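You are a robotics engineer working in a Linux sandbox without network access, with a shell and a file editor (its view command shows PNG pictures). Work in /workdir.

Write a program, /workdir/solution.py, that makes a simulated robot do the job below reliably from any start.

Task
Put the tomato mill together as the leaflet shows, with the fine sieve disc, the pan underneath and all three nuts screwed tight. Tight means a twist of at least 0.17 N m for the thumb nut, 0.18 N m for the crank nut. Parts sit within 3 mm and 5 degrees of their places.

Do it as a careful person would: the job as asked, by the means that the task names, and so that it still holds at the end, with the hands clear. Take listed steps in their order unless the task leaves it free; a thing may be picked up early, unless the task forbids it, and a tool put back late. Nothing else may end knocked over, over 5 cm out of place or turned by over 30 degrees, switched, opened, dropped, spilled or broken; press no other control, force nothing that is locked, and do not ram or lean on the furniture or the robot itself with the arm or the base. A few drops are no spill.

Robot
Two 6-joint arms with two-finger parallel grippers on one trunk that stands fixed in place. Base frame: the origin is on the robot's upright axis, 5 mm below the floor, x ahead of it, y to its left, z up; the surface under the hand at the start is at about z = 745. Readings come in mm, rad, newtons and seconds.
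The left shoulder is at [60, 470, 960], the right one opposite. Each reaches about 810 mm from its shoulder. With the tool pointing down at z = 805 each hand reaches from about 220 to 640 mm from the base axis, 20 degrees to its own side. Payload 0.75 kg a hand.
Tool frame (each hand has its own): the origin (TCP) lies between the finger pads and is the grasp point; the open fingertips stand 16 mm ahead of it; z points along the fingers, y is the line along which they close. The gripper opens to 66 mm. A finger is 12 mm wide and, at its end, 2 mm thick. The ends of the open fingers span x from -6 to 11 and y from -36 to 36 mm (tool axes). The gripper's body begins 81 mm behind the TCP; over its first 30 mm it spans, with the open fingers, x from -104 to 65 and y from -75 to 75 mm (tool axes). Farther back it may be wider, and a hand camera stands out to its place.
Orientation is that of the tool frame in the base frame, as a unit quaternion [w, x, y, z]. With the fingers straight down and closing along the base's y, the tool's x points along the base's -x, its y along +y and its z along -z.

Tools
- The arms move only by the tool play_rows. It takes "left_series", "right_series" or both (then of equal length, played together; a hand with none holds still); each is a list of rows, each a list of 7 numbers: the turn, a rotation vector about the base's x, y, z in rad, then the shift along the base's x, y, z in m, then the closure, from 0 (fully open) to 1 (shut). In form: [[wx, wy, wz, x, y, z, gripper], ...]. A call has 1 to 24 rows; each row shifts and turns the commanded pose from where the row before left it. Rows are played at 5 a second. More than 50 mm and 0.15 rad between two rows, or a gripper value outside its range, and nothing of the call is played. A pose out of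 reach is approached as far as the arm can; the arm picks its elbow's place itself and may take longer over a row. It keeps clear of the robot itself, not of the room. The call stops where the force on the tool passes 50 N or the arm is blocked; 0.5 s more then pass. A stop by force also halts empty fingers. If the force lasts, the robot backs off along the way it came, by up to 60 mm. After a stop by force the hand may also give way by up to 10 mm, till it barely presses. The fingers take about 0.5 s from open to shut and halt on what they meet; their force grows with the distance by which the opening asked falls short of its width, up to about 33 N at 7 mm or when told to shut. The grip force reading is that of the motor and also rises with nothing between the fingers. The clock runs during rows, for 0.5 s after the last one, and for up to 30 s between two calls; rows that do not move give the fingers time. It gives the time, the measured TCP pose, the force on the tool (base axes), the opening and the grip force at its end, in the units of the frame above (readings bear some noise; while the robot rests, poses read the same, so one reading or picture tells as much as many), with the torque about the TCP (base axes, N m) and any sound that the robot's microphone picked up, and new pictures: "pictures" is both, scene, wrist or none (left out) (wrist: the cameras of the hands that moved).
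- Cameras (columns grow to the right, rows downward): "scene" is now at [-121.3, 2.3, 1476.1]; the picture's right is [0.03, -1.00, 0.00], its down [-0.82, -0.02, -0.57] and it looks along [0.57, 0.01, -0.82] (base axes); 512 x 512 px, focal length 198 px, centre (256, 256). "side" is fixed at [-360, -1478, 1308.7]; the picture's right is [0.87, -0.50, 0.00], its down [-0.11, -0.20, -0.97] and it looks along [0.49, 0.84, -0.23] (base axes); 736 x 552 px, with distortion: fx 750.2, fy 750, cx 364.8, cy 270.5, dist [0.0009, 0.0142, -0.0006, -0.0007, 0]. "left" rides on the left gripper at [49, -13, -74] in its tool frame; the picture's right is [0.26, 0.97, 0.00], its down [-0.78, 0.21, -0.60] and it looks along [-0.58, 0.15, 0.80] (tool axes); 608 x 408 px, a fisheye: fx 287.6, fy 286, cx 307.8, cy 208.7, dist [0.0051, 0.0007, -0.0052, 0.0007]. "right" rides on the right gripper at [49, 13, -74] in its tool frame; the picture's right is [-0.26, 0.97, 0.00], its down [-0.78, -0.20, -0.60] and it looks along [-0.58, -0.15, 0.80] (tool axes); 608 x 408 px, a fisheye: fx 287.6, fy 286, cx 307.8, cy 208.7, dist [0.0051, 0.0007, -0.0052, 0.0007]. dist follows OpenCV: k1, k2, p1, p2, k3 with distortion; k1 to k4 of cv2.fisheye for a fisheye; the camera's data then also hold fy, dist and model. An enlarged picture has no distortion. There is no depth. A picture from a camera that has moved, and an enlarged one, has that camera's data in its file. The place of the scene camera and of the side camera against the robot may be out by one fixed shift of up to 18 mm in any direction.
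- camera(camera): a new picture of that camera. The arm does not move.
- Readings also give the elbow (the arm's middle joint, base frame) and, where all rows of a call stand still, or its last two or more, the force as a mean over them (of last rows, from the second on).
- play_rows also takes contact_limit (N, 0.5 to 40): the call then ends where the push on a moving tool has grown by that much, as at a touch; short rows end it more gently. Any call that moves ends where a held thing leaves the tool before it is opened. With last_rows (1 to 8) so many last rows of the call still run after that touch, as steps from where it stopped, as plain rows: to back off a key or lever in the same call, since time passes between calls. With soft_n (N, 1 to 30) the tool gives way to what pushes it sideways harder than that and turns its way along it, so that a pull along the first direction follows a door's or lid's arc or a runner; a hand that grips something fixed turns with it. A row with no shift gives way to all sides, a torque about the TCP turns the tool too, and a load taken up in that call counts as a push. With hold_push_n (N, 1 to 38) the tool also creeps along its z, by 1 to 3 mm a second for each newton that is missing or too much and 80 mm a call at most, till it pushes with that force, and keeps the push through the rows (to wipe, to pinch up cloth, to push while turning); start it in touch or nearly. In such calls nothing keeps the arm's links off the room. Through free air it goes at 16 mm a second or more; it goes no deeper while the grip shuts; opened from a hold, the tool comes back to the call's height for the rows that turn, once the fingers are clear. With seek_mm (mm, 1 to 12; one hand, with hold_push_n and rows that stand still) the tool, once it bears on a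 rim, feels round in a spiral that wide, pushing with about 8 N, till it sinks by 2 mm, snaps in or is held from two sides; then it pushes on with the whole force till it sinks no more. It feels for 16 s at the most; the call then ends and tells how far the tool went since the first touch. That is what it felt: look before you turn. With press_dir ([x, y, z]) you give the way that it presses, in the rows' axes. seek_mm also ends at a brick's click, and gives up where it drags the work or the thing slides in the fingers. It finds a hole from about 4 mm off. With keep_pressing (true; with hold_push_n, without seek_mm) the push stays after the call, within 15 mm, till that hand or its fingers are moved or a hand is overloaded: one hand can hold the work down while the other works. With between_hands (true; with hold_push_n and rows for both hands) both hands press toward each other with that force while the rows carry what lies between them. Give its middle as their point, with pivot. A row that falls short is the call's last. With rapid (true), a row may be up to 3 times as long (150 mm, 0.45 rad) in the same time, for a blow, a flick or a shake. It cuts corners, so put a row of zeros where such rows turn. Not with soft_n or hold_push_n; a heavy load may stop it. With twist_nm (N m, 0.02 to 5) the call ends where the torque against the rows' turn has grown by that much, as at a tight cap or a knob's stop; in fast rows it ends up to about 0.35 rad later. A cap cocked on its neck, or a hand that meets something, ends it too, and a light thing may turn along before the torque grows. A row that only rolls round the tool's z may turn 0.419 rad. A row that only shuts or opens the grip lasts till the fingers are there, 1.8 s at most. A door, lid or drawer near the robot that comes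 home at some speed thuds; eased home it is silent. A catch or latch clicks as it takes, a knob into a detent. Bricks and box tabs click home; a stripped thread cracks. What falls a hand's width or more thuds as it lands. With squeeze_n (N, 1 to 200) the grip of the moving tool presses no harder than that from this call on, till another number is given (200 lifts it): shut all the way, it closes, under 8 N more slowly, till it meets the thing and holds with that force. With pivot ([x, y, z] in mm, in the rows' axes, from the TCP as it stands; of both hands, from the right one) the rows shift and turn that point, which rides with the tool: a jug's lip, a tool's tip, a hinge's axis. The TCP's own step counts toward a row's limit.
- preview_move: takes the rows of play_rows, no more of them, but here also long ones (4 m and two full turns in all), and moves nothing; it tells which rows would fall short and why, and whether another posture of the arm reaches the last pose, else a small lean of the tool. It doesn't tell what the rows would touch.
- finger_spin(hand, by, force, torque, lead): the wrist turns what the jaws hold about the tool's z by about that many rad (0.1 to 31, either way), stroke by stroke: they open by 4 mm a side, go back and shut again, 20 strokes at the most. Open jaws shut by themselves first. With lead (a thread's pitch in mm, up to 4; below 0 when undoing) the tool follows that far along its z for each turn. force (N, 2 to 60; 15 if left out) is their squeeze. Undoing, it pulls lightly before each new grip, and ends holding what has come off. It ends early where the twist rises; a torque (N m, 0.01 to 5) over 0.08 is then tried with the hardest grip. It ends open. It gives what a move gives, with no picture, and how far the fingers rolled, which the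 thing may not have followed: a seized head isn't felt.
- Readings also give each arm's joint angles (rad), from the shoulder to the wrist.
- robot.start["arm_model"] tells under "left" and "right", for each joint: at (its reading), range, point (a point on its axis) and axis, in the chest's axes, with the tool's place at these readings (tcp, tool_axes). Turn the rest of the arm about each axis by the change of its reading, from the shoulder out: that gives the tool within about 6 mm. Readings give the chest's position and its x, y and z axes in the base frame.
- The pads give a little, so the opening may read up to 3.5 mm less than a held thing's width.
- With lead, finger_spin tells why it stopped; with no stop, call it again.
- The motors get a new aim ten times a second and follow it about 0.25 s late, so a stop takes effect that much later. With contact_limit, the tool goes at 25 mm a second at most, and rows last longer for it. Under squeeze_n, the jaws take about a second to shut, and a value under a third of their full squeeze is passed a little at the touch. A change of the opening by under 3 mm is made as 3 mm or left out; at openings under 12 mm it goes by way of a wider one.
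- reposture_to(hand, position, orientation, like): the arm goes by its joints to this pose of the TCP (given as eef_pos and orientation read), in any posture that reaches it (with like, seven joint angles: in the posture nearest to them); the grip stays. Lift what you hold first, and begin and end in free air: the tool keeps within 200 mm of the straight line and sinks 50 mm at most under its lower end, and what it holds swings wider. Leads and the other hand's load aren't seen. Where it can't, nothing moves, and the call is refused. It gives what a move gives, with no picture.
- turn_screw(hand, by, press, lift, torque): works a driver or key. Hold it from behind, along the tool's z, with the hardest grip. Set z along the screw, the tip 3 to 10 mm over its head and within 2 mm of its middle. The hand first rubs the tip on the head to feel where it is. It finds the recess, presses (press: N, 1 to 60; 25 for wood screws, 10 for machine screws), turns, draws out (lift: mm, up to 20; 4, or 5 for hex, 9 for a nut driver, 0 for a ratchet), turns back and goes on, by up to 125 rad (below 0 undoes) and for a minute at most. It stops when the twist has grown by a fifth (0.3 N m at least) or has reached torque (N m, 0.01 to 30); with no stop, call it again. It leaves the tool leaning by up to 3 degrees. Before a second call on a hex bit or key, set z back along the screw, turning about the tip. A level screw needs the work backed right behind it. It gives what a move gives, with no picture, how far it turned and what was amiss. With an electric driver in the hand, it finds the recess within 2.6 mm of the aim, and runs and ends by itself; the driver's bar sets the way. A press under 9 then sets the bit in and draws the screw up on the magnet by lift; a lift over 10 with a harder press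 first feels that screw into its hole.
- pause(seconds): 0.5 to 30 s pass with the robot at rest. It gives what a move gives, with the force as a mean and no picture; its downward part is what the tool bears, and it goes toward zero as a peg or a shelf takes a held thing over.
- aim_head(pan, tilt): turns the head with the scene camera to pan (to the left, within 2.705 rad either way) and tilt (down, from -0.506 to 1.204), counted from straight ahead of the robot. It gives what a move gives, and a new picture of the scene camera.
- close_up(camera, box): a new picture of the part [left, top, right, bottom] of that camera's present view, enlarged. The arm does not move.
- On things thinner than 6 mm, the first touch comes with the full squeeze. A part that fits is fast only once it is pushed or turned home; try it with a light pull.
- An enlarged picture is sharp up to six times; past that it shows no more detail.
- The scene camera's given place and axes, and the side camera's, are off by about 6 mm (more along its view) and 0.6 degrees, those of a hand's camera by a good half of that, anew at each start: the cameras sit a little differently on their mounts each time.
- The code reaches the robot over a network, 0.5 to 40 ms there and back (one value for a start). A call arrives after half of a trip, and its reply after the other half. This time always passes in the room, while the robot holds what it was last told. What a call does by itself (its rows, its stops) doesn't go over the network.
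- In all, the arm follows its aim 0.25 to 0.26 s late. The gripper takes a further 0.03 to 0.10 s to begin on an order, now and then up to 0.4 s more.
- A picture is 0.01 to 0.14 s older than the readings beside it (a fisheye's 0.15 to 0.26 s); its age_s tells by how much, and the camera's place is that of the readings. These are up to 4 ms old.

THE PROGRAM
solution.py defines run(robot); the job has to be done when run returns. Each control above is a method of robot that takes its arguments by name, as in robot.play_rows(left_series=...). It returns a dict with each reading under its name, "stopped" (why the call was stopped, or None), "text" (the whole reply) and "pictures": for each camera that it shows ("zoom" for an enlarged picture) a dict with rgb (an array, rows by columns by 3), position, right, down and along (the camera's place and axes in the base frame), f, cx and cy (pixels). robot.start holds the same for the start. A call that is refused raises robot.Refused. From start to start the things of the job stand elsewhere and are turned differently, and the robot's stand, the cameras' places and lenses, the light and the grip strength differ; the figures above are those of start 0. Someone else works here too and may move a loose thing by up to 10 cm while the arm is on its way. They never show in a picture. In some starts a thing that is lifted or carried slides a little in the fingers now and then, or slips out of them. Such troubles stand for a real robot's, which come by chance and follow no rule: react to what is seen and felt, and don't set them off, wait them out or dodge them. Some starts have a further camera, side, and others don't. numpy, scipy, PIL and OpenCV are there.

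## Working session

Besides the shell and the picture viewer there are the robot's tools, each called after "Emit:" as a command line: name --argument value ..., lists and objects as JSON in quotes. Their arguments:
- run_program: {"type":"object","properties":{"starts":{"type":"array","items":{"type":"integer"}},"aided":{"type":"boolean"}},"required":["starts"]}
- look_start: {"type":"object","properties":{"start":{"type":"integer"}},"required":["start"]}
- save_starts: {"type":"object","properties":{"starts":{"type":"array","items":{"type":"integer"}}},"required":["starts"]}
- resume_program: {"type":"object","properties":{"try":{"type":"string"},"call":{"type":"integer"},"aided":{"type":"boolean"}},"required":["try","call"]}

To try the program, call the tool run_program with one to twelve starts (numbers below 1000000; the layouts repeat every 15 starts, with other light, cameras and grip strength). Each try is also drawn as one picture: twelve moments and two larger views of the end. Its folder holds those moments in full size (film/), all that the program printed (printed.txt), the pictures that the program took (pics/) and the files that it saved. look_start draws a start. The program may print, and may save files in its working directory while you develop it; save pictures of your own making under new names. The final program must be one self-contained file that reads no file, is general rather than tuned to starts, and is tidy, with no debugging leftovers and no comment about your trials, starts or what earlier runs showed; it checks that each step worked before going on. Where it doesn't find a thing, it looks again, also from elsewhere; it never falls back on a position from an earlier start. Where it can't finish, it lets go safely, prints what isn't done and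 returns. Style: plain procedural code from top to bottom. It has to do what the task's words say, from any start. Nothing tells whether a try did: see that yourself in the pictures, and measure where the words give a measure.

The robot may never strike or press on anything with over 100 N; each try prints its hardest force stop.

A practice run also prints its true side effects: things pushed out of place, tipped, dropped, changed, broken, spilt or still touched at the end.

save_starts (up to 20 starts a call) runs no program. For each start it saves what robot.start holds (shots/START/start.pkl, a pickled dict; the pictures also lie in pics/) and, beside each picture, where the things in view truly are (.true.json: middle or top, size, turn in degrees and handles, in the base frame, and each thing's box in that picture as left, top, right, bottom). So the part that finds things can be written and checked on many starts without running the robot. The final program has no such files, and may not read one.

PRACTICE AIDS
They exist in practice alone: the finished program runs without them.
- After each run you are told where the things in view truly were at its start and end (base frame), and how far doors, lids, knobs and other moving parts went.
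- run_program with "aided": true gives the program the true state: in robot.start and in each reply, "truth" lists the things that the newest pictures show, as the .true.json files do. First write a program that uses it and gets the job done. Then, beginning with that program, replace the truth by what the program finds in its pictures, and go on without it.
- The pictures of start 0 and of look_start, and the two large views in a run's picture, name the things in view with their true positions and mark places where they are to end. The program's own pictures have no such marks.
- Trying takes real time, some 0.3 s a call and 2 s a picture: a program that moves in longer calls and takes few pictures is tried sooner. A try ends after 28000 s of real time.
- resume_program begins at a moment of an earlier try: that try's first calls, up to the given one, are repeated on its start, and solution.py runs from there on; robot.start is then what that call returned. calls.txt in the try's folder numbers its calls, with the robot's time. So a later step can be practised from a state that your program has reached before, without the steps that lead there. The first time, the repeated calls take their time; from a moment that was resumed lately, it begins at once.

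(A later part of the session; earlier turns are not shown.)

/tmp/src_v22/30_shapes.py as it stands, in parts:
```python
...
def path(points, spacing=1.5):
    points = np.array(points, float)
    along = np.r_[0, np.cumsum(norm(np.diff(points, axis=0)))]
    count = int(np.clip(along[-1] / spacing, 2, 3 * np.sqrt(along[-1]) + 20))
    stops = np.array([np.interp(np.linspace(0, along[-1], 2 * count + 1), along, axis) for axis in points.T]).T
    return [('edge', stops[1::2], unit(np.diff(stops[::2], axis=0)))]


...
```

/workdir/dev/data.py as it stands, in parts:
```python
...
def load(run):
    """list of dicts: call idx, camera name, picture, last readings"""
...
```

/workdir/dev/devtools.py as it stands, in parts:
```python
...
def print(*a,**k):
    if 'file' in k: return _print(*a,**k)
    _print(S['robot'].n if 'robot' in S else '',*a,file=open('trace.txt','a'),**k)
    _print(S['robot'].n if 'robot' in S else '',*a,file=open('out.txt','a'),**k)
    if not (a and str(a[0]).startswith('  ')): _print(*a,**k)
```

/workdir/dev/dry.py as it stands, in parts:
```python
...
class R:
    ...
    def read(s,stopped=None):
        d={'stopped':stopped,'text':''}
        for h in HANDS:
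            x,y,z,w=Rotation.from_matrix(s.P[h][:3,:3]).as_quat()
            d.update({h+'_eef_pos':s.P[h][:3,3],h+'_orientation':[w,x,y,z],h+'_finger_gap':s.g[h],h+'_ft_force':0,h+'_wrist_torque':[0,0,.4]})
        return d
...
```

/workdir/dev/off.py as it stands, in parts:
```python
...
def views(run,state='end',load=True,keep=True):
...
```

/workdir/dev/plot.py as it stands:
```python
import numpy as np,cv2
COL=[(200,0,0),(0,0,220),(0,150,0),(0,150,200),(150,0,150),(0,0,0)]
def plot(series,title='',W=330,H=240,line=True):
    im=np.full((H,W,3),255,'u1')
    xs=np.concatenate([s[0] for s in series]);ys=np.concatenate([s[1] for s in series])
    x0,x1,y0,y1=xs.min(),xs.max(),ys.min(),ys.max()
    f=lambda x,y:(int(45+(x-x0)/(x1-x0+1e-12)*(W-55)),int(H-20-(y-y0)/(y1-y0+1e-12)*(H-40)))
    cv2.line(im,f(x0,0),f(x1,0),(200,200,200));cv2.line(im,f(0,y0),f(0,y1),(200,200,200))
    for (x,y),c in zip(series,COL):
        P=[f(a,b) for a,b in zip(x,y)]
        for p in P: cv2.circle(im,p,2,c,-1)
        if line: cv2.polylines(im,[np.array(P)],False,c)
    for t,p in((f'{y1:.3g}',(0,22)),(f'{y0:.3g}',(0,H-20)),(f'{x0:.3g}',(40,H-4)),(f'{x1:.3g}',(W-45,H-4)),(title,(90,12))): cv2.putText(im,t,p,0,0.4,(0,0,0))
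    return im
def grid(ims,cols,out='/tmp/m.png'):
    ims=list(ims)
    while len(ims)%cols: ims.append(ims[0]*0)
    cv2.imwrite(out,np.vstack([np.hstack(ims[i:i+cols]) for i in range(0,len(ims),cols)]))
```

```bash
cd /workdir && cat src/70_steps.py src/80_run.py; cat dev/full.py dev/build.sh dev/res.sh dev/devtools.py dev/off.py dev/ed.py dev/shows.py
```

```text
# ---------------------------------------------------------------- the steps

def check_seat(hand, name, T, seat, within=3.):
    """Looks whether the part that was let go at T sits in its place; if not, it counts as loose where it is."""
    was = inv(S['mill']) @ T
    see_mill(EYES[hand])
    T = see(EYES[hand], name, S['mill'] @ was, LYING, 3, 2)
    miss = between(T, seat())
    print('FITTED', name, ps(inv(S['mill']) @ T), miss[3:].round(1))  # DEV
    if norm(miss[3:]) > within or tilt_of(T) > 4 or (name == 'pan' and abs(miss[2]) > 0.05):
        S['loose'][name] = [T]
        raise Trouble('the %s does not sit in its place' % name)
    S['fitted'][name] = inv(S['mill']) @ T


def bring(hand, T):
    """Carries the held part to a pose over the mill, and looks at both."""
    travel(hand, eased(hand, holding_at(hand, T)), 215 + (tool(hand) - tool(hand) @ S['held'][hand])[2, 3])
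    play(hand, [], rest=1)
    see_held(hand)
    see_mill(EYES[hand])


def fit_pan():
    """The pan would pivot in a grip on its handle. So it is carried by its wall, and then slid in by the handle."""
    def seat():
        return on_mill(8.8)

    def nose_up(x):
        return S['mill'] @ shift(x - 48, 0, 0) @ ry(-9.5) @ shift(48, 0, 0)

    hand = 'left'
    T = find(hand, 'pan')
    x, y, _ = (inv(S['mill']) @ T)[:3, 3]
    if not (-170 < x < 30 and abs(y) < 25 and abs(yaw_of(inv(S['mill']) @ T)) < 15):
        grasp(hand, 'pan', T, wall_grip(155, 51.3, 36, 7, 90), 2.5)
        move(hand, raised(tool(hand), 50), speed=7)
        T = S['mill'] @ shift(-145, 0, 0)
        travel(hand, holding_at(hand, raised(T, 14)), 130, 25)
        lower(hand, T)
        let_go(hand)
        move(hand, tool(hand) @ shift(0, 0, -50), speed=15)
    outside = (inv(S['mill']) @ T)[0, 3] < -100
    grasp(hand, 'pan', T, grip_on('pan', 0, 45 if 'bar' in S['fitted'] else 15), GRIPS['pan'][1])
    S['width'][hand] = np.inf
    see_mill([hand])
    if outside:
        move(hand, holding_at(hand, nose_up(-135)), speed=4)
        settle(hand, holding_at(hand, nose_up(-135)), 2, 1.5, 2)
        truth('pan')  # DEV
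        move(hand, holding_at(hand, nose_up(-75)), speed=8)
        truth('pan', 'frame')  # DEV
        move(hand, holding_at(hand, seat() @ shift(-40, 0, 2)), holding_at(hand, seat() @ shift(-8, 0, 2)), speed=6, rest=1)
        see_mill([hand])
    S['loose']['pan'] = [seat()]
    move(hand, holding_at(hand, raised(seat(), 2)), speed=3)
    settle(hand, holding_at(hand, raised(seat(), 1.5)), point=S['held'][hand][:3, 3])
    let_go(hand, 60)
    move(hand, tool(hand) @ shift(40, 0, -50), speed=12, rest=1)
    truth('pan', 'frame')  # DEV
    check_seat(hand, 'pan', seat(), seat, 2)


def fit_part(name, hand, seat, free):
    """Lowers a part onto its seat, from a height at which it is free of all that guides it."""
    def turned_seat(height=0):
        return raised(facing(hand, name, seat(), inv(S['held'][hand])), height)

    if hand == 'right':
        watch()
    take(hand, name, seat(), free)
    bring(hand, turned_seat(free + 18))
    if name == 'crank':
        rotor = see(HANDS, 'rotor', S['mill'] @ S['fitted']['rotor'], [0.5, 0.5, 5, 1, 1, 0.3], 1, 20)
        S['fitted']['rotor'] = inv(S['mill']) @ rotor
    move(hand, holding_at(hand, turned_seat(free)), speed=6, rest=1)
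    see_held(hand)
    S['loose'][name] = [turned_seat()]
    if lower(hand, turned_seat()) > 4:
        raise Trouble('the %s catches on its way down' % name)
    T = tool(hand) @ S['held'][hand]
    let_go(hand, 50)
    move(hand, raised(tool(hand), 45), speed=12, rest=1)
    check_seat(hand, name, T, seat)


def over(T, hand='right'):
    """The upright tool round a nut or hub, rolled as it is now."""
    return tool_pose(T[:3, 3] + 19 * UP, heading_of(tool(hand)))


def hover(T, hand='right'):
    jaws(hand, 50)
    pose = tool_pose(T[:3, 3] + 55 * UP, bearing(T[:3, 3] - SHOULDER[hand]))
    travel(hand, eased(hand, pose), 0 if norm((pose - tool(hand))[:2, 3]) < 20 else OVER_ALL)
    play(hand, [], rest=1)
    see_mill(HANDS)


def turn_crank(hand='right'):
    """Turns the crank by its hub till the knob is almost at the front, where the left hand can take it."""
    watch()
    for _ in range(4):
        hover(on_part('crank', 0))
        T = see(HANDS, 'crank', on_part('crank', 0), [0.3, 0.3, 5, 1, 1, 0.5], 1, 180 if S['attempt'] else 24)
        S['fitted']['crank'] = inv(S['mill']) @ T
        angle = wrap(yaw_of(S['fitted']['crank']) + 14)
        if abs(angle) < 6:
            return
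        move(hand, over(raised(T, 38)), speed=10)
        roll(hand, -np.radians(angle) / 2)
        jaws(hand, 36)
        move(hand, over(raised(T, 3)), speed=8)
        settle(hand, over(raised(T, 3)))
        jaws(hand, 0, 20)
        S['fitted']['crank'] = S['fitted']['crank'] @ rz(-angle)
        roll(hand, joints(hand)[5] + np.radians(angle), 0.15, twist_nm=0.25)
        let_go(hand)
    raise Trouble('the crank does not turn to the front')


def hold_knob(hand='left'):
    """Holds the crank's knob at the front, so that the shaft cannot turn along with its nut."""
    grip = S['mill'] @ tool_pose(np.array([-63, 0, 177]) * S['scale'], 0, 78, 180)
    move(hand, raised(grip @ shift(0, 0, -120), 35), straight=False)
    move(hand, grip @ shift(0, 0, -50), grip, speed=12)
    settle(hand, grip, 1.5, 2, 2)
    if abs(jaws(hand, 0, 15) - 20 * S['scale']) > 4:
        raise Trouble("the fingers did not get round the crank's knob")


def start_nut(name, tip, hand='right'):
    """Sets a nut on the tip of its thread and gives its pose there."""
    take(hand, name, tip())
    grip = inv(S['held'][hand])
    bring(hand, raised(facing(hand, name, tip(), grip), 35))
    top = facing(hand, name, see(HANDS, 'tip', tip(), [0.01, 0.01, 0.01, 2, 2, 1]), grip)
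    move(hand, holding_at(hand, raised(top, 9)), speed=6, rest=1)
    see_held(hand)
    if lower(hand, raised(top, -4.8)) > 2.8:
        raise Trouble('the %s does not go onto its thread' % name)
    T = tool(hand) @ S['held'][hand]
    let_go(hand, 42)
    return shift(T[:3, 3])


def nut_on(name, tip):
    """The pose of the nut on a thread, or None if the thread is bare."""
    hover(tip())
    views = [look_at(camera, name, raised(tip(), -8), 15) for camera in HANDS]
    T = scan(views, SHAPES[name], [raised(tip(), -depth) for depth in range(3, 14)], 3, 0.75, in_the_way(name))[1]
    found, T = fit(views, SHAPES[name], T, [0.1, 0.1, 0.1, 3, 3, 1], in_the_way(name))
    print('  nut on', round(found, 2), ps(inv(S['mill']) @ T))  # DEV
    return T if found > 0.55 else None


def grip_nut(name, T, hand='right'):
    """Rolls the open hand back round a nut and grips it lightly. Sightings from opposite sides give its middle."""
    let_go(hand, 42)
    middles = []
    for angle in (np.pi - 2.8, -2.8):
        roll(hand, angle)
        views = [look_at(camera, name, T, 12) for camera in (hand, 'left')]
        T = measure(views, name, scan(views[:1], SHAPES[name], [T], 10, 0.6)[1], [0.1, 0.1, 0.1, 3, 3, 1], least=0.5)
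        middles.append(T[:3, 3])
    T = shift(np.mean(middles, 0))
    settle(hand, over(T), 0.5, 1.5, point=(0, 0, 10), tries=5)
    jaws(hand, 0, 14)
    return T


def tighten(hand='right'):
    """Twists with the hardest grip; tells whether the wrist read the torque, its friction allowed for."""
    jaws(hand, 0)
    start, torques = joints(hand)[5], [0, 0]
    while joints(hand)[5] < start + 0.15 and torques[-1] < 0.34 and len(torques) < 30:
        play(hand, [joints(hand) + S['lag'][hand] + [0, 0, 0, 0, 0, 0.012]])
        torques.append(S['now'][hand + '_wrist_torque'][2])
    print('TIGHTEN', torques[2:], round(joints(hand)[5] - start, 3), gap(hand))  # DEV
    return torques[-1] >= 0.34 or sorted(torques)[-3] > 0.27


def fit_nut(name, tip, seat, hand='right'):
    """Starts a nut on its thread, screws it down stroke by stroke and tightens it."""
    watch()
    T = nut_on(name, tip) if S['attempt'] and hand not in S['held'] else None
    if T is None:
        T = start_nut(name, tip)
    move(hand, over(T), speed=8)
    save_state('set%d' % S['done'])  # DEV
    if name == 'crank nut':
        hold_knob()
    resisted = False
    for _ in range(20):
        T = grip_nut(name, T)
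        left = (T - seat())[2, 3]
        print('  left', round(left, 1), gap(hand), gap('left'))  # DEV
        if resisted and tighten():
            break
        nudge(hand, -inv(jacobian(hand, (0, 0, 0)))[:, 5] * [0, 1, 1, 0, 0, 0])
        resisted = not roll(hand, 2.8, 0.3 if left > 2.2 else 0.12, twist_nm=0.08)
        T = raised(T, 0 if resisted else -0.9)
    else:
        raise Trouble('the %s does not come tight' % name)
    let_go(hand, 50)
    move(hand, eased(hand, raised(tool(hand), 40)), speed=12, rest=1)
    if name == 'crank nut':
        let_go('left', 66)
        move('left', tool('left') @ shift(0, 0, -90), speed=15, rest=1)
    see_mill(HANDS, 20, 16)
    check_seat(hand, name, seat(), seat)


def crank_seat():
    """On the rotor's square, in the quarter turn that suits the right arm."""
    seat = on_part('rotor', 78)
    return seat @ rz(90 * round(wrap(45 - yaw_of(seat)) / 90))


STEPS = (
    ('pan', fit_pan),
    ('fine sieve disc', lambda: fit_part('disc', 'left', lambda: on_mill(75.3), 14)),
    ('rotor', lambda: fit_part('rotor', 'right', lambda: on_part('disc', 3.6), 26)),
    ('spring', lambda: fit_part('spring', 'right', lambda: raised(on_part('rotor', 75), -41 * S['scale']), 78)),
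    ('cross bar', lambda: fit_part('bar', 'right', lambda: on_mill(145.7), 42)),
    ('first thumb nut', lambda: fit_nut('thumb nut', lambda: on_mill(164.4, -STUD), lambda: on_mill(153.2, -STUD))),
    ('second thumb nut', lambda: fit_nut('thumb nut', lambda: on_mill(164.4, STUD), lambda: on_mill(153.2, STUD))),
    ('crank', lambda: fit_part('crank', 'right', crank_seat, 31)),
    ('knob to the front', turn_crank),
    ('crank nut', lambda: fit_nut('crank nut', lambda: on_part('crank', 22), lambda: on_part('crank', 11.7))),
)


def persist(step):
    """Tries a step several times, drawing back and looking afresh after each failure."""
    for S['attempt'] in range(7):
        try:
            if S['attempt']:
                if S['attempt'] % 3 == 0:
                    clear_away()
                park('right')
                park('left')
                find_mill()
            fetch_mill()
            return step()
        except Trouble as trouble:
            print('Trying again, as %s.' % trouble)
            save_state('trouble%d_%d' % (S['done'], S['attempt']))  # DEV
            if S['attempt'] >= globals().get('PATIENCE', 9): break  # DEV
    raise Trouble('a step failed again and again')


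def run(robot):
    S.update(scale=1.02, missed=0, done=0, loose={}, tried={}, fitted={}, held={}, holding={}, width={})
    S['taken from'] = {}
    try:
        if 'BLOB' in globals(): load_state(robot)  # DEV
        else:  # DEV
            take_stock(calibrate(robot))
        for _, step in STEPS[S['done']:globals().get('LAST')]:
            save_state(str(S['done']))  # DEV
            persist(step)
            S['done'] += 1
    except Trouble as trouble:
        print('Giving up, as %s. Not done: %s.' % (trouble, ', '.join(name for name, _ in STEPS[S['done']:])))
    for _ in range(3):
        try:
            return clear_away()
        except Trouble as trouble:
            print('While clearing away, %s.' % trouble)
main=run
PATIENCE=3
#!/bin/sh
# usage: dev/build.sh mainfile  (mainfile defines main(robot))
cd /workdir
(cat src/[1-8]*.py; echo "np.set_printoptions(precision=3,suppress=True,linewidth=200)"; cat dev/devtools.py "$@" dev/log.py) > solution.py
python3 -m py_compile solution.py
#!/bin/sh
# usage: dev/res.sh RUN STATE MAINFILE : build a program that resumes from a saved state
cd /workdir
python3 - "$1" "$2" <<'P' > /tmp/blob.py
import sys,base64,pickle,glob
r,s=sys.argv[1].split('_');f='/workdir/runs/%03d_start%s/state_%s.pkl'%(int(r),s,sys.argv[2]);b=open(f,'rb').read()
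print('BLOB=%r'%base64.b64encode(b).decode());print(f,'call',pickle.loads(b)['call'],file=sys.stderr)
P
dev/build.sh /tmp/blob.py "$3"
import pickle as _pk
_VIEWS=[]
_snap=snap
def snap(camera,box):
    v=_snap(camera,box)
    v['id']=len(_VIEWS)
    _VIEWS.append({k:(a.copy() if hasattr(a,'copy') else a) for k,a in v.items() if k!='rgb'}|{'call':S['robot'].n,'tag':S.get('tag',''),'fits':[]})
    cv2.imwrite('v_%03d.jpg'%v['id'],v['rgb'][...,::-1],[cv2.IMWRITE_JPEG_QUALITY,97,cv2.IMWRITE_JPEG_SAMPLING_FACTOR,cv2.IMWRITE_JPEG_SAMPLING_FACTOR_444])
    return v
_fit=fit
def fit(views,shape,T,*a,**k):
    f,N=_fit(views,shape,T,*a,**k)
    name=([n for n in SHAPES if SHAPES[n] is shape]+['?'])[0]
    for v in views:
        if v['rgb'].shape[1]<1000: _VIEWS[v['id']]['fits'].append((name,T,N,f))
    return f,N
def save_state(name):
    _pk.dump({k:v for k,v in S.items() if k not in('robot','lens','now')}|{'now':{k:v for k,v in S['now'].items() if k!='pictures'},'lens':{c:{a:(b if a!='rgb' else b.shape) for a,b in p.items()} for c,p in S['lens'].items()},'call':S['robot'].n},open('state_%s.pkl'%name,'wb'))
def save_views():
    _pk.dump(_VIEWS,open('views.pkl','wb'))
def load_state(robot,blob=None):
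    import base64
    S.update(_pk.loads(base64.b64decode(blob or BLOB)));S['robot']=robot;robot.n=S['call']
    for p in S['lens'].values(): p['rgb']=np.zeros(p['rgb'],'u1')
    if 'left_eef_pos' in robot.start: S['now']=robot.start
def ps(T):
    return '[%.1f %.1f %.1f yaw %.1f tilt %.1f %.1f]'%(*T[:3,3],yaw_of(T),*np.degrees(T[:2,2]))
def truth(*names):
    for t in S['robot'].camera(camera='scene').get('truth',[]):
        if any(n in t['name'] for n in names): print('   TRUE',t['name'],t['centre'],t.get('yaw',0)+90,t.get('tilt'),t['foot_top_z'])
def trace(*a):
    print(S['robot'].n,*a,file=open('trace.txt','a'))
_print=print
def print(*a,**k):
    if 'file' in k: return _print(*a,**k)
    _print(S['robot'].n if 'robot' in S else '',*a,file=open('trace.txt','a'),**k)
    _print(S['robot'].n if 'robot' in S else '',*a,file=open('out.txt','a'),**k)
    if not (a and str(a[0]).startswith('  ')): _print(*a,**k)
import glob,pickle,sys,json
sys.path.insert(0,'/workdir/dev')
for _f in sorted(glob.glob('/workdir/src/[1-8]*.py')): exec(compile(open(_f).read(),_f,'exec'))
from plot import plot,grid
np.set_printoptions(precision=2,suppress=True,linewidth=170)
def rundir(run): return run if '/' in run else glob.glob('/workdir/runs/%03d_start%s'%(int(run.split('_')[0]),run.split('_')[1]))[0]
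def views(run,state='end',load=True,keep=True):
    run=rundir(run)
    S.update(pickle.load(open(run+'/state_%s.pkl'%state,'rb')))
    V=pickle.load(open(run+'/views.pkl','rb'))
    files=sorted(glob.glob(run+'/pics/*_zoom.png'),key=lambda f:int(f.split('/')[-1].split('_')[0]))
    own=sorted(glob.glob(run+'/v_*.jpg'))
    if own: files=own
    for v,f in zip(V,files):
        v['file']=f
        if not keep or v['call']<52: v['place']=camera_place(v['camera'],v['given'])
        if load: v['rgb']=cv2.imread(f)[...,::-1].copy()
    if len(files)!=len(V): print('files',len(files),'views',len(V))
    return V
def ps(T):
    return '[%.1f %.1f %.1f yaw %.1f tilt %.1f (%.1f %.1f)]'%(*T[:3,3],yaw_of(T),tilt_of(T),*np.degrees(T[:2,2]))
def tile(v,im=None,size=400,text=''):
    im=(v['rgb'] if im is None else im)[...,::-1]
    if v['camera']!='scene': im=im[::-1,::-1]
    im=cv2.resize(np.ascontiguousarray(im),(size,size),interpolation=cv2.INTER_AREA if size<im.shape[0] else cv2.INTER_CUBIC)
    cv2.putText(im,'%s %s %s %s'%(v.get('id',''),v['camera'][0],v.get('tag',''),text),(3,14),0,0.45,(255,255,0),1)
    return im
def draw(v,items,size=500,text='',others=()):
    k=size/len(v['rgb']);im=cv2.resize(v['rgb'],(size,size),interpolation=cv2.INTER_AREA if k<1 else cv2.INTER_CUBIC)
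    for n,(shape,T) in enumerate(items):
        if isinstance(shape,str): shape=SHAPES[shape]
        P,D=outline(v,shape,T,others)
        for p in (project(v,apply(sized(T),P))+0.5)*k-0.5:
            if abs(p).max()<5000: cv2.circle(im,tuple(np.round(p*16).astype(int)),12,[(0,255,0),(0,255,255),(255,0,255)][n%3],-1,cv2.LINE_AA,4)
    return tile(v,im,size,text)
NAMES={'mill frame':'frame','catch pan':'pan','fine sieve disc':'disc','paddle rotor':'rotor','coil spring':'spring','cross bar':'bar','crank':'crank','thumb nut':'thumb nut','crank nut':'crank nut'}
def true_T(t,s=1):
    n=NAMES[t['name']]
    return shift(*t['centre'][:2],t['foot_top_z'][0])@rz(t['yaw']+90)@shift({'pan':37.5,'crank':29}.get(n,0)*s,0,0)
def truths(start):
    seen={}
    for f in glob.glob(f'/workdir/shots/{start%15}/pics/*.true.json'):
        for t in json.load(open(f))['things']: seen[(t['name'],tuple(t['centre']))]=t
    return list(seen.values())
def stitched(tiles):
    return dict(tiles[0], rgb=np.vstack([np.hstack([t['rgb'] for t in row]) for row in (tiles[:3], tiles[3:6])]))
def log(run): return pickle.load(open(rundir(run)+'/log.pkl','rb'))
def sub(f,a,b):
    f='/workdir/src/'+f;s=open(f).read();assert a in s,(f,a);open(f,'w').write(s.replace(a,b,1))
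def block(f,start,end,new):
    f='/workdir/src/'+f;s=open(f).read();i=s.index(start);j=s.index(end,i) if end else len(s);open(f,'w').write(s[:i]+new+s[j:])
# usage: shows.py SIZE COLS RUN:id,id,... RUN:id...   (draws the last fit of each shape in these views)
exec(open('/workdir/dev/off.py').read())
ims=[]
for a in sys.argv[3:]:
    r,ids=a.split(':');V=views(r,load=False,keep=True)
    for i in map(int,ids.split(',')):
        v=V[i];v['rgb']=cv2.imread(v['file'])[...,::-1].copy();F={n:(N,f) for n,T,N,f in v['fits'] if n!='?'}
        ims.append(draw(v,[(n,F[n][0]) for n in F],int(sys.argv[1]),r+' c%d '%v['call']+' '.join('%s %.2f'%(n,F[n][1]) for n in F)))
grid(ims,int(sys.argv[2]))
```

```bash
cd /workdir && for s in 0 2 4 7; do echo "== $s"; cut -c1-170 runs/025_start$s/out.txt | head -75; done
```

```text
== 0
51 calib 142 [-0.319 -0.045] 743.9846508062058
57   search frame [(0.56, [498, 22]), (0.21, [432, 17]), (0.21, [483, -607])]
57   search pan [(0.84, [594, 367]), (0.4, [515, 148]), (0.35, [599, 158])]
57   search disc [(0.82, [476, 216]), (0.71, [612, 218]), (0.47, [457, -155])]
57   search bar [(0.93, [508, -235]), (0.43, [409, 244]), (0.37, [668, 208])]
57   search rotor [(0.73, [615, -200]), (0.31, [518, -122]), (0.29, [426, -108])]
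57   search spring [(0.65, [619, -335]), (0.48, [642, -145]), (0.4, [551, -285])]
57   search thumb nut [(0.91, [458, -155]), (0.9, [448, -221]), (0.35, [568, -294])]
57   search crank [(0.69, [604, -294]), (0.35, [593, -275]), (0.33, [662, -149])]
57   search crank nut [(0.87, [436, -291]), (0.43, [598, -291]), (0.41, [565, -292])]
62   see frame [32] 0.75 [499.5 21.5 745.0 yaw 0.8 tilt -0.0 -0.0]
77   see frame [33] 0.79 [294.2 26.5 744.9 yaw 11.3 tilt -0.1 -0.0]
82   see frame [34] 0.75 [294.5 26.0 744.7 yaw 11.2 tilt -0.1 -0.0]
89   see frame [35] 0.6 [285.8 -38.4 744.8 yaw 12.1 tilt -0.0 0.0]
92   see frame [36] 0.71 [281.6 -20.9 744.8 yaw -79.8 tilt -0.0 0.0]
94   see frame [37] 0.69 [284.5 -35.8 744.8 yaw -90.6 tilt -0.0 -0.0]
100   see frame [38] 0.71 [285.4 -35.8 744.9 yaw -90.7 tilt -0.0 -0.0]
105   see pan [39] 0.13 [581.0 361.7 755.8 yaw 3.6 tilt 0.0 -0.0]
105 Trying again, as the pan is not where it was expected.
111   see frame [40] 0.71 [285.4 -35.8 745.0 yaw -90.7 tilt -0.0 -0.0]
117   search pan [(0.88, [535, 355]), (0.42, [608, 216]), (0.41, [515, -80])]
117   search pan [(0.79, [544, 360]), (0.42, [618, 219]), (0.37, [745, 453])]
122   see pan [47] 0.57 [537.1 356.0 755.7 yaw 0.9 tilt -0.0 -0.0]
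124   see pan [48] 0.57 [537.4 356.2 755.6 yaw 1.1 tilt -0.0 -0.1]
124   see pan [47, 48] 0.54 [537.2 356.2 755.5 yaw 1.0 tilt -0.0 -0.1]
145   lowered -1.4 [ 0.4 -0.3] 2
154   see pan [49] 0.86 [287.0 112.3 744.9 yaw -89.7 tilt -0.1 0.0]
156   see pan [50] 0.65 [287.0 112.0 744.7 yaw -89.6 tilt -0.2 0.0]
156   see pan [49, 50] 0.77 [287.0 111.9 744.6 yaw -89.7 tilt -0.2 0.1]
162   see frame [51] 0.77 [284.6 -40.9 744.7 yaw -91.8 tilt -0.0 -0.0]
164    TRUE catch pan [287.0, 135.0, 768.0] 268.0 10 [731.0, 805.0]
164    TRUE pan board [541.0, 292.0, 750.0] 1.0 0 [745.0, 756.0]
166    TRUE mill frame [286.0, -37.0, 828.0] 270.0 0 [745.0, 910.0]
166    TRUE catch pan [286.0, 75.0, 769.0] 269.0 10 [731.0, 807.0]
166    TRUE pan board [541.0, 292.0, 750.0] 1.0 0 [745.0, 756.0]
168   see frame [52] 0.45 [274.7 -28.5 744.7 yaw -90.0 tilt -0.0 -0.0]
175    TRUE mill frame [286.0, -37.0, 828.0] 270.0 0 [745.0, 910.0]
175    TRUE catch pan [273.0, 6.0, 778.0] -90.0 3 [753.0, 803.0]
175    TRUE pan board [541.0, 292.0, 750.0] 1.0 0 [745.0, 756.0]
176   see frame [53] 0.6 [285.9 -34.4 744.4 yaw -90.8 tilt -0.1 -0.0]
177   see pan [54] 0.3 [3.7 5.0 8.4 yaw 0.0 tilt 0.5 -2.2]
177 Trying again, as the pan is not where it was expected.
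183   see frame [55] 0.67 [285.8 -35.8 744.5 yaw -90.7 tilt -0.1 -0.0]
188   see pan [56] 0.5 [-3.7 -12.2 9.1 yaw 0.6 tilt 0.1 0.1]
190   see pan [57] 0.54 [-3.4 -11.8 9.3 yaw 0.7 tilt 0.3 0.1]
190   see pan [56, 57] 0.55 [-3.9 -12.1 9.5 yaw 0.6 tilt 0.4 0.2]
200   see frame [58] 0.26 [274.0 -32.3 744.5 yaw -94.7 tilt -0.1 -0.0]
200 Trying again, as the frame is not where it was expected.
206   see frame [59] 0.68 [285.8 -35.8 744.5 yaw -90.7 tilt -0.1 -0.0]
212   search pan [(0.76, [273, -32]), (0.57, [274, 147]), (0.44, [291, -30])]
212   search pan [(0.74, [279, -32]), (0.54, [280, 148]), (0.42, [619, 219])]
217   see pan [66] 0.61 [-4.8 -12.1 11.4 yaw 0.9 tilt 0.1 0.1]
219   see pan [67] 0.62 [-5.2 -12.0 11.4 yaw 1.0 tilt 0.2 0.2]
219   see pan [66, 67] 0.63 [-5.5 -12.1 11.5 yaw 1.0 tilt 0.2 0.2]
224   see frame [68] 0.36 [269.6 -32.4 744.5 yaw -85.9 tilt -0.1 -0.0]
224 Trying again, as the frame is not where it was expected.
224 Giving up, as a step failed again and again. Not done: pan, fine sieve disc, rotor, spring, cross bar, first thumb nut, second thumb nut, crank, knob to the front, cr
229 real 431 cpu 106
== 2
51 calib 122 [0.32  0.055] 734.3069197011102
57   search frame [(0.52, [585, 70]), (0.23, [491, 585]), (0.22, [531, 67])]
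57   search pan [(0.86, [582, 431]), (0.39, [690, 215]), (0.36, [507, 200])]
57   search disc [(0.76, [468, 273]), (0.67, [611, 282]), (0.45, [463, -140])]
57   search bar [(0.92, [536, -200]), (0.51, [552, 587]), (0.45, [395, 578])]
57   search rotor [(0.62, [625, -132]), (0.31, [587, -234]), (0.26, [547, -74])]
57   search spring [(0.6, [671, -259]), (0.52, [591, -233]), (0.37, [475, -267])]
57   search thumb nut [(0.9, [464, -140]), (0.89, [475, -205]), (0.36, [610, -241])]
57   search crank [(0.74, [644, -224]), (0.41, [574, -80]), (0.4, [654, -67])]
57   search crank nut [(0.87, [486, -275]), (0.49, [638, -223]), (0.48, [607, -240])]
62   see frame [32] 0.78 [585.4 70.3 735.2 yaw -1.8 tilt 0.0 -0.0]
75   see frame [33] 0.86 [293.5 90.6 735.2 yaw 5.4 tilt 0.0 0.0]
80   see frame [34] 0.74 [292.0 90.1 735.4 yaw 5.4 tilt 0.0 0.0]
85   see frame [35] 0.65 [288.9 -43.4 735.1 yaw 5.9 tilt 0.0 0.0]
88   see frame [36] 0.51 [287.1 -37.5 735.1 yaw -90.1 tilt 0.0 -0.0]
94   see frame [37] 0.74 [287.0 -37.4 735.2 yaw -90.1 tilt 0.0 0.0]
99   see pan [38] 0.7 [583.9 431.3 745.8 yaw 3.6 tilt -0.1 -0.0]
101   see pan [39] 0.63 [583.8 431.2 745.5 yaw 3.8 tilt -0.0 -0.1]
101   see pan [38, 39] 0.59 [584.0 431.3 745.3 yaw 3.7 tilt -0.1 -0.1]
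126   rub at 1.4
127   lowered 1.2 [-0.  -0.3] 4
136   see pan [40] 0.8 [288.4 107.8 735.5 yaw -88.8 tilt 0.1 0.0]
138   see pan [41] 0.87 [288.4 108.3 735.9 yaw -88.8 tilt 0.1 0.0]
138   see pan [40, 41] 0.86 [288.4 108.2 736.0 yaw -88.8 tilt 0.1 0.1]
143   see frame [42] 0.78 [287.7 -42.2 735.3 yaw -90.4 tilt 0.0 0.0]
145    TRUE catch pan [287.0, 136.0, 757.0] 270.0 10 [720.0, 794.0]
145    TRUE pan board [535.0, 356.0, 739.0] 4.0 0 [734.0, 744.0]
147    TRUE mill frame [286.0, -35.0, 816.0] 270.0 0 [734.0, 899.0]
147    TRUE catch pan [286.0, 78.0, 757.0] 270.0 10 [720.0, 795.0]
147    TRUE pan board [535.0, 356.0, 739.0] 4.0 0 [734.0, 744.0]
149   see frame [43] 0.5 [277.4 -38.5 735.3 yaw -92.3 tilt 0.0 0.0]
162    TRUE mill frame [285.0, -35.0, 816.0] 270.0 0 [734.0, 899.0]
162    TRUE catch pan [280.0, 3.0, 765.0] -90.0 0 [743.0, 786.0]
162    TRUE pan board [535.0, 356.0, 739.0] 4.0 0 [734.0, 744.0]
163   see frame [44] 0.67 [285.4 -37.5 735.3 yaw -90.1 tilt 0.1 -0.1]
164   see pan [45] 0.87 [-1.2 -4.5 9.8 yaw 0.5 tilt 0.1 -0.1]
164 FITTED pan [-1.2 -4.5 9.8 yaw 0.5 tilt 0.1 -0.1] [ 4.5 -1.3 -1. ]
164 Trying again, as the pan does not sit in its place.
170   see frame [46] 0.68 [286.0 -37.4 735.3 yaw -90.2 tilt 0.1 -0.1]
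175   see pan [47] 0.84 [-1.0 -5.1 9.8 yaw 0.7 tilt 0.2 -0.1]
177   see pan [48] 0.77 [-1.8 -5.3 9.6 yaw 0.7 tilt 0.2 -0.2]
177   see pan [47, 48] 0.71 [-1.3 -5.2 9.7 yaw 0.7 tilt 0.1 -0.2]
183   see frame [49] 0.69 [285.1 -39.7 735.3 yaw -90.2 tilt 0.1 -0.1]
196    TRUE mill frame [285.0, -35.0, 816.0] 270.0 0 [734.0, 899.0]
196    TRUE catch pan [285.0, 1.0, 765.0] 270.0 0 [743.0, 786.0]
196    TRUE pan board [535.0, 356.0, 739.0] 4.0 0 [734.0, 744.0]
197   see frame [50] 0.64 [285.3 -37.6 735.2 yaw -90.3 tilt 0.1 -0.1]
198   see pan [51] 0.87 [0.4 0.1 9.7 yaw 0.2 tilt 0.1 -0.1]
198 FITTED pan [0.4 0.1 9.7 yaw 0.2 tilt 0.1 -0.1] [-0.1  0.4 -1. ]
204   see disc [52] 0.91 [468.6 273.4 746.1 yaw -0.4 tilt 0.0 0.0]
206   see disc [53] 0.9 [468.7 273.7 745.9 yaw -0.1 tilt 0.0 0.0]
206   see disc [52, 53] 0.89 [468.7 273.5 746.0 yaw -0.0 tilt 0.0 0.0]
216   held disc [54] 0.91 0.9 [0.2 -0.6 -0.3 yaw 0.0 tilt -0.1 0.1] 14.7
217   see frame [55] 0.58 [285.8 -36.6 735.2 yaw -96.1 tilt 0.1 -0.1]
219   held disc [56] 0.9 0.9 [-0.0 -0.1 0.0 yaw -0.0 tilt 0.0 -0.0] 14.7
227   rub at 1.2
228   lowered 1.1 [-0.4  0.6] 4
233   see frame [57] 0.3 [285.2 -36.4 735.3 yaw -89.7 tilt 0.1 -0.1]
233 Trying again, as the frame is not where it was expected.
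239   see frame [58] 0.65 [286.1 -37.2 735.2 yaw -90.2 tilt 0.1 -0.1]
244   see disc [59] 0.88 [-0.2 -0.2 76.0 yaw 43.9 tilt -0.4 0.3]
246   see disc [60] 0.9 [-0.0 0.0 76.4 yaw 43.9 tilt -0.4 0.0]
246   see disc [59, 60] 0.88 [-0.1 -0.1 76.3 yaw 43.8 tilt -0.4 0.1]
256   held disc [61] 0.88 0.89 [-0.0 0.4 -0.1 yaw -0.0 tilt -0.1 -0.2] 14.7
257   see frame [62] 0.54 [286.1 -36.6 735.2 yaw -88.2 tilt 0.1 -0.1]
259   held disc [63] 0.88 0.89 [-0.1 0.1 -0.1 yaw -0.0 tilt 0.0 0.0] 14.7
265   lowered 1.1 [0.3 0.3] 2
270   see frame [64] 0.3 [284.9 -36.8 735.4 yaw -82.9 tilt 0.1 -0.1]
270 Trying again, as the frame is not where it was expected.
276   see frame [65] 0.68 [286.1 -37.2 735.2 yaw -90.2 tilt 0.1 -0.1]
281   see disc [66] 0.89 [0.3 -0.1 76.2 yaw 44.1 tilt -0.2 0.1]
283   see disc [67] 0.91 [0.1 0.0 75.9 yaw 44.1 tilt -0.3 0.0]
283   see disc [66, 67] 0.89 [0.2 -0.1 76.0 yaw 44.0 tilt -0.2 0.1]
296   held disc [68] 0.9 0.91 [-0.2 0.1 0.2 yaw 0.0 tilt -0.1 0.1] 14.7
297   see frame [69] 0.44 [284.8 -36.9 735.2 yaw -84.1 tilt 0.1 -0.1]
== 4
51 calib 137 [-0.313 -0.1  ] 739.2790045085043
57   search frame [(0.59, [617, 84]), (0.24, [629, 583]), (0.22, [613, -62])]
57   search pan [(0.85, [668, 420]), (0.45, [571, 212]), (0.36, [679, -204])]
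57   search disc [(0.78, [538, 292]), (0.54, [667, 278]), (0.39, [450, -114])]
57   search bar [(0.89, [511, -186]), (0.48, [416, -165]), (0.48, [478, 326])]
57   search rotor [(0.69, [611, -136]), (0.33, [555, -229]), (0.3, [536, -77])]
57   search spring [(0.37, [437, -243]), (0.34, [504, -93]), (0.31, [559, -230])]
57   search thumb nut [(0.89, [450, -180]), (0.89, [451, -114]), (0.41, [449, -251])]
57   search crank [(0.65, [613, -230]), (0.34, [650, -77]), (0.29, [514, -73])]
57   search crank nut [(0.87, [448, -251]), (0.44, [575, -235]), (0.44, [608, -227])]
63   see frame [32] 0.75 [618.6 83.3 739.2 yaw -14.5 tilt 0.1 -0.1]
76   see frame [33] 0.83 [303.2 178.7 739.1 yaw -8.2 tilt -0.0 -0.0]
81   see frame [34] 0.7 [301.7 178.5 739.4 yaw -8.4 tilt 0.0 -0.0]
89   see frame [35] 0.63 [283.3 -36.0 739.0 yaw -5.1 tilt -0.0 0.0]
92   see frame [36] 0.32 [280.7 -8.0 739.0 yaw -73.1 tilt 0.0 -0.0]
94   see frame [37] 0.44 [286.8 -21.1 739.0 yaw -85.7 tilt 0.0 -0.0]
100   see frame [38] 0.71 [284.5 -18.2 739.0 yaw -82.5 tilt 0.0 -0.0]
105   see frame [39] 0.72 [283.3 -18.6 739.4 yaw -82.7 tilt 0.0 -0.0]
111   see frame [40] 0.63 [283.5 -21.3 739.0 yaw -84.6 tilt 0.0 -0.0]
113   see frame [41] 0.62 [282.7 -27.4 739.0 yaw -87.0 tilt 0.0 -0.0]
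119   see frame [42] 0.71 [283.6 -26.9 739.0 yaw -86.7 tilt 0.0 -0.0]
124   see pan [43] 0.59 [669.4 421.7 749.8 yaw -5.9 tilt -0.0 -0.0]
126   see pan [44] 0.53 [669.5 421.6 749.7 yaw -5.5 tilt -0.0 -0.1]
126   see pan [43, 44] 0.5 [669.4 421.7 749.6 yaw -5.6 tilt -0.0 -0.0]
154   rub at 1.3
155   lowered 1.3 [0.7 0.4] 4
164   see pan [45] 0.73 [274.2 118.9 739.5 yaw -85.6 tilt 0.0 -0.0]
166   see pan [46] 0.65 [274.1 119.0 740.0 yaw -85.6 tilt -0.0 -0.1]
166   see pan [45, 46] 0.77 [274.1 119.3 740.2 yaw -85.6 tilt 0.0 -0.1]
171   see frame [47] 0.55 [279.2 -39.5 739.0 yaw -79.3 tilt 0.0 -0.0]
172 Trying again, as the left arm stopped: out of reach.
178   see frame [48] 0.7 [283.6 -26.9 739.1 yaw -86.7 tilt 0.0 -0.0]
184   search pan [(0.83, [260, 102]), (0.51, [235, 279]), (0.38, [501, 271])]
184   search pan [(0.91, [266, 103]), (0.54, [241, 282]), (0.39, [512, 276])]
189   see pan [55] 0.7 [265.3 102.6 739.3 yaw -81.8 tilt -0.0 -0.0]
191   see pan [56] 0.68 [265.3 102.8 739.9 yaw -81.7 tilt -0.0 -0.1]
191   see pan [55, 56] 0.78 [265.2 103.1 740.1 yaw -81.8 tilt -0.0 -0.1]
197   see frame [57] 0.6 [283.1 -29.5 739.2 yaw -87.1 tilt -0.0 -0.0]
199    TRUE catch pan [274.0, 146.0, 763.0] -88.0 10 [725.0, 801.0]
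199    TRUE pan board [608.0, 354.0, 745.0] -6.0 0 [740.0, 750.0]
201    TRUE mill frame [282.0, -29.0, 823.0] -87.0 0 [740.0, 905.0]
201    TRUE catch pan [280.0, 88.0, 763.0] -86.0 11 [725.0, 801.0]
201    TRUE pan board [608.0, 354.0, 745.0] -6.0 0 [740.0, 750.0]
203   see frame [58] 0.48 [282.1 -29.3 739.2 yaw -85.3 tilt -0.0 -0.0]
216    TRUE mill frame [282.0, -29.0, 823.0] -87.0 0 [740.0, 905.0]
216    TRUE catch pan [279.0, 6.0, 771.0] -85.0 0 [749.0, 793.0]
216    TRUE pan board [608.0, 354.0, 745.0] -6.0 0 [740.0, 750.0]
217   see frame [59] 0.6 [282.2 -27.8 739.4 yaw -86.9 tilt 0.0 -0.1]
218   see pan [60] 0.77 [1.5 0.1 9.5 yaw 1.5 tilt 0.1 -0.3]
218 FITTED pan [1.5 0.1 9.5 yaw 1.5 tilt 0.1 -0.3] [-0.2  1.5 -0.8]
224   see disc [61] 0.94 [538.0 292.7 750.1 yaw -0.0 tilt -0.0 -0.0]
226   see disc [62] 0.92 [538.1 292.9 750.2 yaw -0.1 tilt -0.0 -0.0]
226   see disc [61, 62] 0.92 [538.0 292.8 750.2 yaw -0.1 tilt -0.0 -0.0]
242   held disc [63] 0.86 0.88 [0.7 1.2 -0.2 yaw 0.0 tilt -0.3 -0.1] 15.8
243   see frame [64] 0.86 [283.7 -27.6 739.4 yaw -86.9 tilt 0.0 -0.1]
245   held disc [65] 0.83 0.83 [-0.3 0.1 0.3 yaw -0.0 tilt 0.0 0.0] 15.8
253   lowered 1.0 [0.6 0.1] 2
258   see frame [66] 0.59 [282.0 -26.9 739.8 yaw -79.9 tilt 0.0 -0.1]
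259   see disc [67] 0.89 [1.0 0.4 75.9 yaw 40.8 tilt -0.2 -0.0]
259 FITTED disc [1.0 0.4 75.9 yaw 40.8 tilt -0.2 -0.0] [-0.6  0.9 -0.6]
265   see frame [68] 0.55 [281.5 -26.8 740.8 yaw -79.1 tilt 0.1 -0.2]
270   see rotor [69] 0.78 [612.1 -136.3 752.8 yaw -1.1 tilt 0.1 0.0]
272   see rotor [70] 0.82 [611.7 -136.5 752.6 yaw -1.1 tilt 0.1 0.0]
272   see rotor [69, 70] 0.77 [612.0 -136.4 752.5 yaw -1.0 tilt 0.1 0.0]
286   held rotor [71, 72] 0.66 0.66 [-0.3 0.0 0.6 yaw 0.3 tilt 0.4 0.7] 10.4
288   see frame [73, 74] 0.72 [282.0 -26.8 739.8 yaw -87.1 tilt 0.0 -0.1]
291   held rotor [75, 76] 0.74 0.74 [-0.1 -0.1 0.1 yaw -0.0 tilt -0.0 0.0] 10.4
307   lowered -0.5 [-1.2 -0.5] 2
313   see frame [77, 78] 0.74 [282.1 -27.0 739.9 yaw -87.1 tilt 0.0 -0.1]
315   see rotor [79, 80] 0.71 [0.7 1.3 79.1 yaw 120.3 tilt -0.4 -0.1]
315 FITTED rotor [0.7 1.3 79.1 yaw 120.3 tilt -0.4 -0.1] [-0.9 -0.4  0.3]
326   search spring [(0.51, [390, -486]), (0.37, [437, -243])]
326   search spring [(0.48, [398, -493]), (0.45, [463, -506]), (0.44, [422, -465])]
331   see spring [87] 0.24 [406.8 -502.4 749.9 yaw 0.0 tilt -0.0 -0.0]
331 Trying again, as the spring is not where it was expected.
== 7
51 calib 129 [-0.218  0.096] 738.997002020721
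57   search frame [(0.48, [489, 126]), (0.22, [501, 99]), (0.21, [444, 124])]
57   search pan [(0.87, [496, 506]), (0.36, [458, 257]), (0.3, [510, 333])]
57   search disc [(0.85, [413, 326]), (0.62, [551, 357]), (0.41, [485, -110])]
57   search bar [(0.92, [547, -103]), (0.63, [542, -84]), (0.39, [596, 522])]
57   search rotor [(0.71, [631, -31]), (0.36, [600, -134]), (0.22, [572, 25])]
57   search spring [(0.61, [685, -155]), (0.4, [606, -135]), (0.39, [489, -175])]
57   search thumb nut [(0.9, [471, -48]), (0.88, [486, -112]), (0.41, [623, -139])]
57   search crank [(0.69, [656, -122]), (0.39, [572, -221]), (0.39, [522, 5])]
57   search crank nut [(0.86, [501, -181]), (0.5, [650, -122]), (0.49, [469, -47])]
62   see frame [32] 0.82 [490.9 129.2 739.3 yaw 10.3 tilt 0.0 0.0]
74   see frame [33] 0.82 [299.3 101.8 739.3 yaw 13.8 tilt -0.0 0.0]
79   see frame [34] 0.78 [299.3 101.1 739.3 yaw 13.8 tilt -0.0 0.1]
86   see frame [35] 0.73 [290.1 -37.9 739.4 yaw 12.5 tilt 0.0 0.0]
89   see frame [36] 0.7 [285.4 -24.1 739.4 yaw -83.4 tilt 0.0 -0.0]
91   see frame [37] 0.63 [284.9 -31.5 739.4 yaw -90.3 tilt 0.0 -0.0]
97   see frame [38] 0.71 [284.1 -29.2 739.4 yaw -89.3 tilt 0.0 0.0]
102   see pan [39] 0.46 [498.8 508.2 750.3 yaw 12.8 tilt 0.0 -0.0]
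102 Trying again, as the pan is not where it was expected.
108   see frame [40] 0.72 [284.1 -29.2 739.4 yaw -89.3 tilt 0.0 0.1]
114   search pan [(0.87, [496, 506]), (0.42, [647, 493]), (0.38, [326, 459])]
114   search pan [(0.84, [505, 513]), (0.46, [331, 471]), (0.42, [658, 499])]
119   see pan [47] 0.45 [498.7 508.2 750.2 yaw 12.7 tilt -0.0 -0.0]
119 Trying again, as the pan is not where it was expected.
125   see frame [48] 0.72 [284.0 -29.3 739.4 yaw -89.2 tilt 0.0 0.1]
130   see pan [49] 0.46 [499.4 512.8 739.4 yaw 14.4 tilt -0.0 -0.0]
130 Trying again, as the pan is not where it was expected.
136   see frame [50] 0.72 [284.0 -29.3 739.4 yaw -89.3 tilt 0.0 0.1]
142   search pan [(0.87, [496, 506]), (0.43, [647, 493]), (0.37, [326, 459])]
142   search pan [(0.84, [505, 513]), (0.46, [331, 471]), (0.43, [658, 499])]
147   see pan [57] 0.44 [498.8 508.1 750.2 yaw 12.8 tilt -0.0 -0.0]
147 Trying again, as the pan is not where it was expected.
147 Giving up, as a step failed again and again. Not done: pan, fine sieve disc, rotor, spring, cross bar, first thumb nut, second thumb nut, crank, knob to the front, cr
152 real 352 cpu 103
```

```bash
cd /workdir && python3 dev/shows.py 400 4 25_2:55,57,42,43 25_4:64,66,68,47
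```

```text
(no output)
```

View /tmp/m.png

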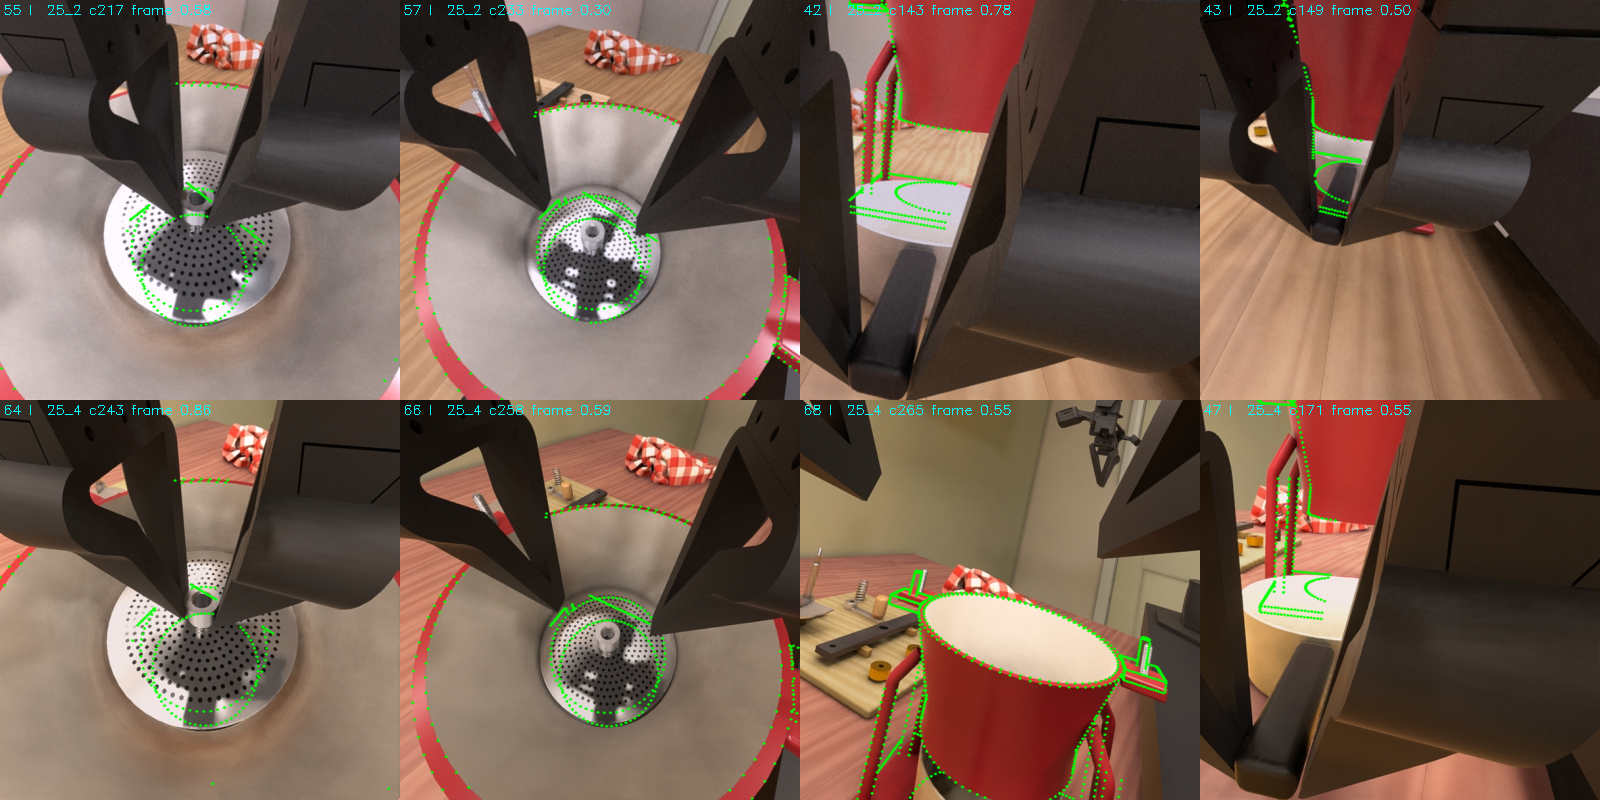

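```bash
cd /workdir && cat > /tmp/t1.py <<'E'
exec(open('/workdir/dev/off.py').read())
import os
ims=[]
runs=sorted(glob.glob('/workdir/runs/0[12]*_start*/views.pkl'))
have={}
for r in runs:
    d=os.path.dirname(r); st=int(d.split('start')[-1])
    V=pickle.load(open(r,'rb'))
    if len(V)>=26 and V[0]['call']<52 and os.path.exists(d+'/state_end.pkl'): have[st]=d
print({k:v[14:] for k,v in have.items()})
E
python3 /tmp/t1.py; ls runs | tr '\n' ' '; ls shots | tr '\n' ' '; df -h /workdir | tail -1
```

```text
{0: '025_start0', 1: '022_start1', 2: '025_start2', 3: '022_start3', 4: '025_start4', 5: '022_start5', 6: '010_start6', 7: '025_start7'}
002_start1 003_start0 004_start0 005_start0 005_start15 006_start0 007_start1 007_start2 008_start0 008_start13 008_start6 009_start0 009_start5 010_start0 010_start1 010_start2 010_start3 010_start4 010_start5 010_start6 010_start7 011_start0 012_start0 013_start0 014_start0 015_start0 016_start0 017_start0 018_start0 019_start0 020_start0 021_start0 022_start0 022_start1 022_start2 022_start3 022_start4 022_start5 023_start0 023_start2 023_start7 024_start2 024_start4 024_start7 025_start0 025_start2 025_start4 025_start7 0 1 10 11 12 13 14 15 16 17 18 19 2 3 4 5 6 7 8 9 /dev/vda        252G  2.8G   79G   4% /
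```

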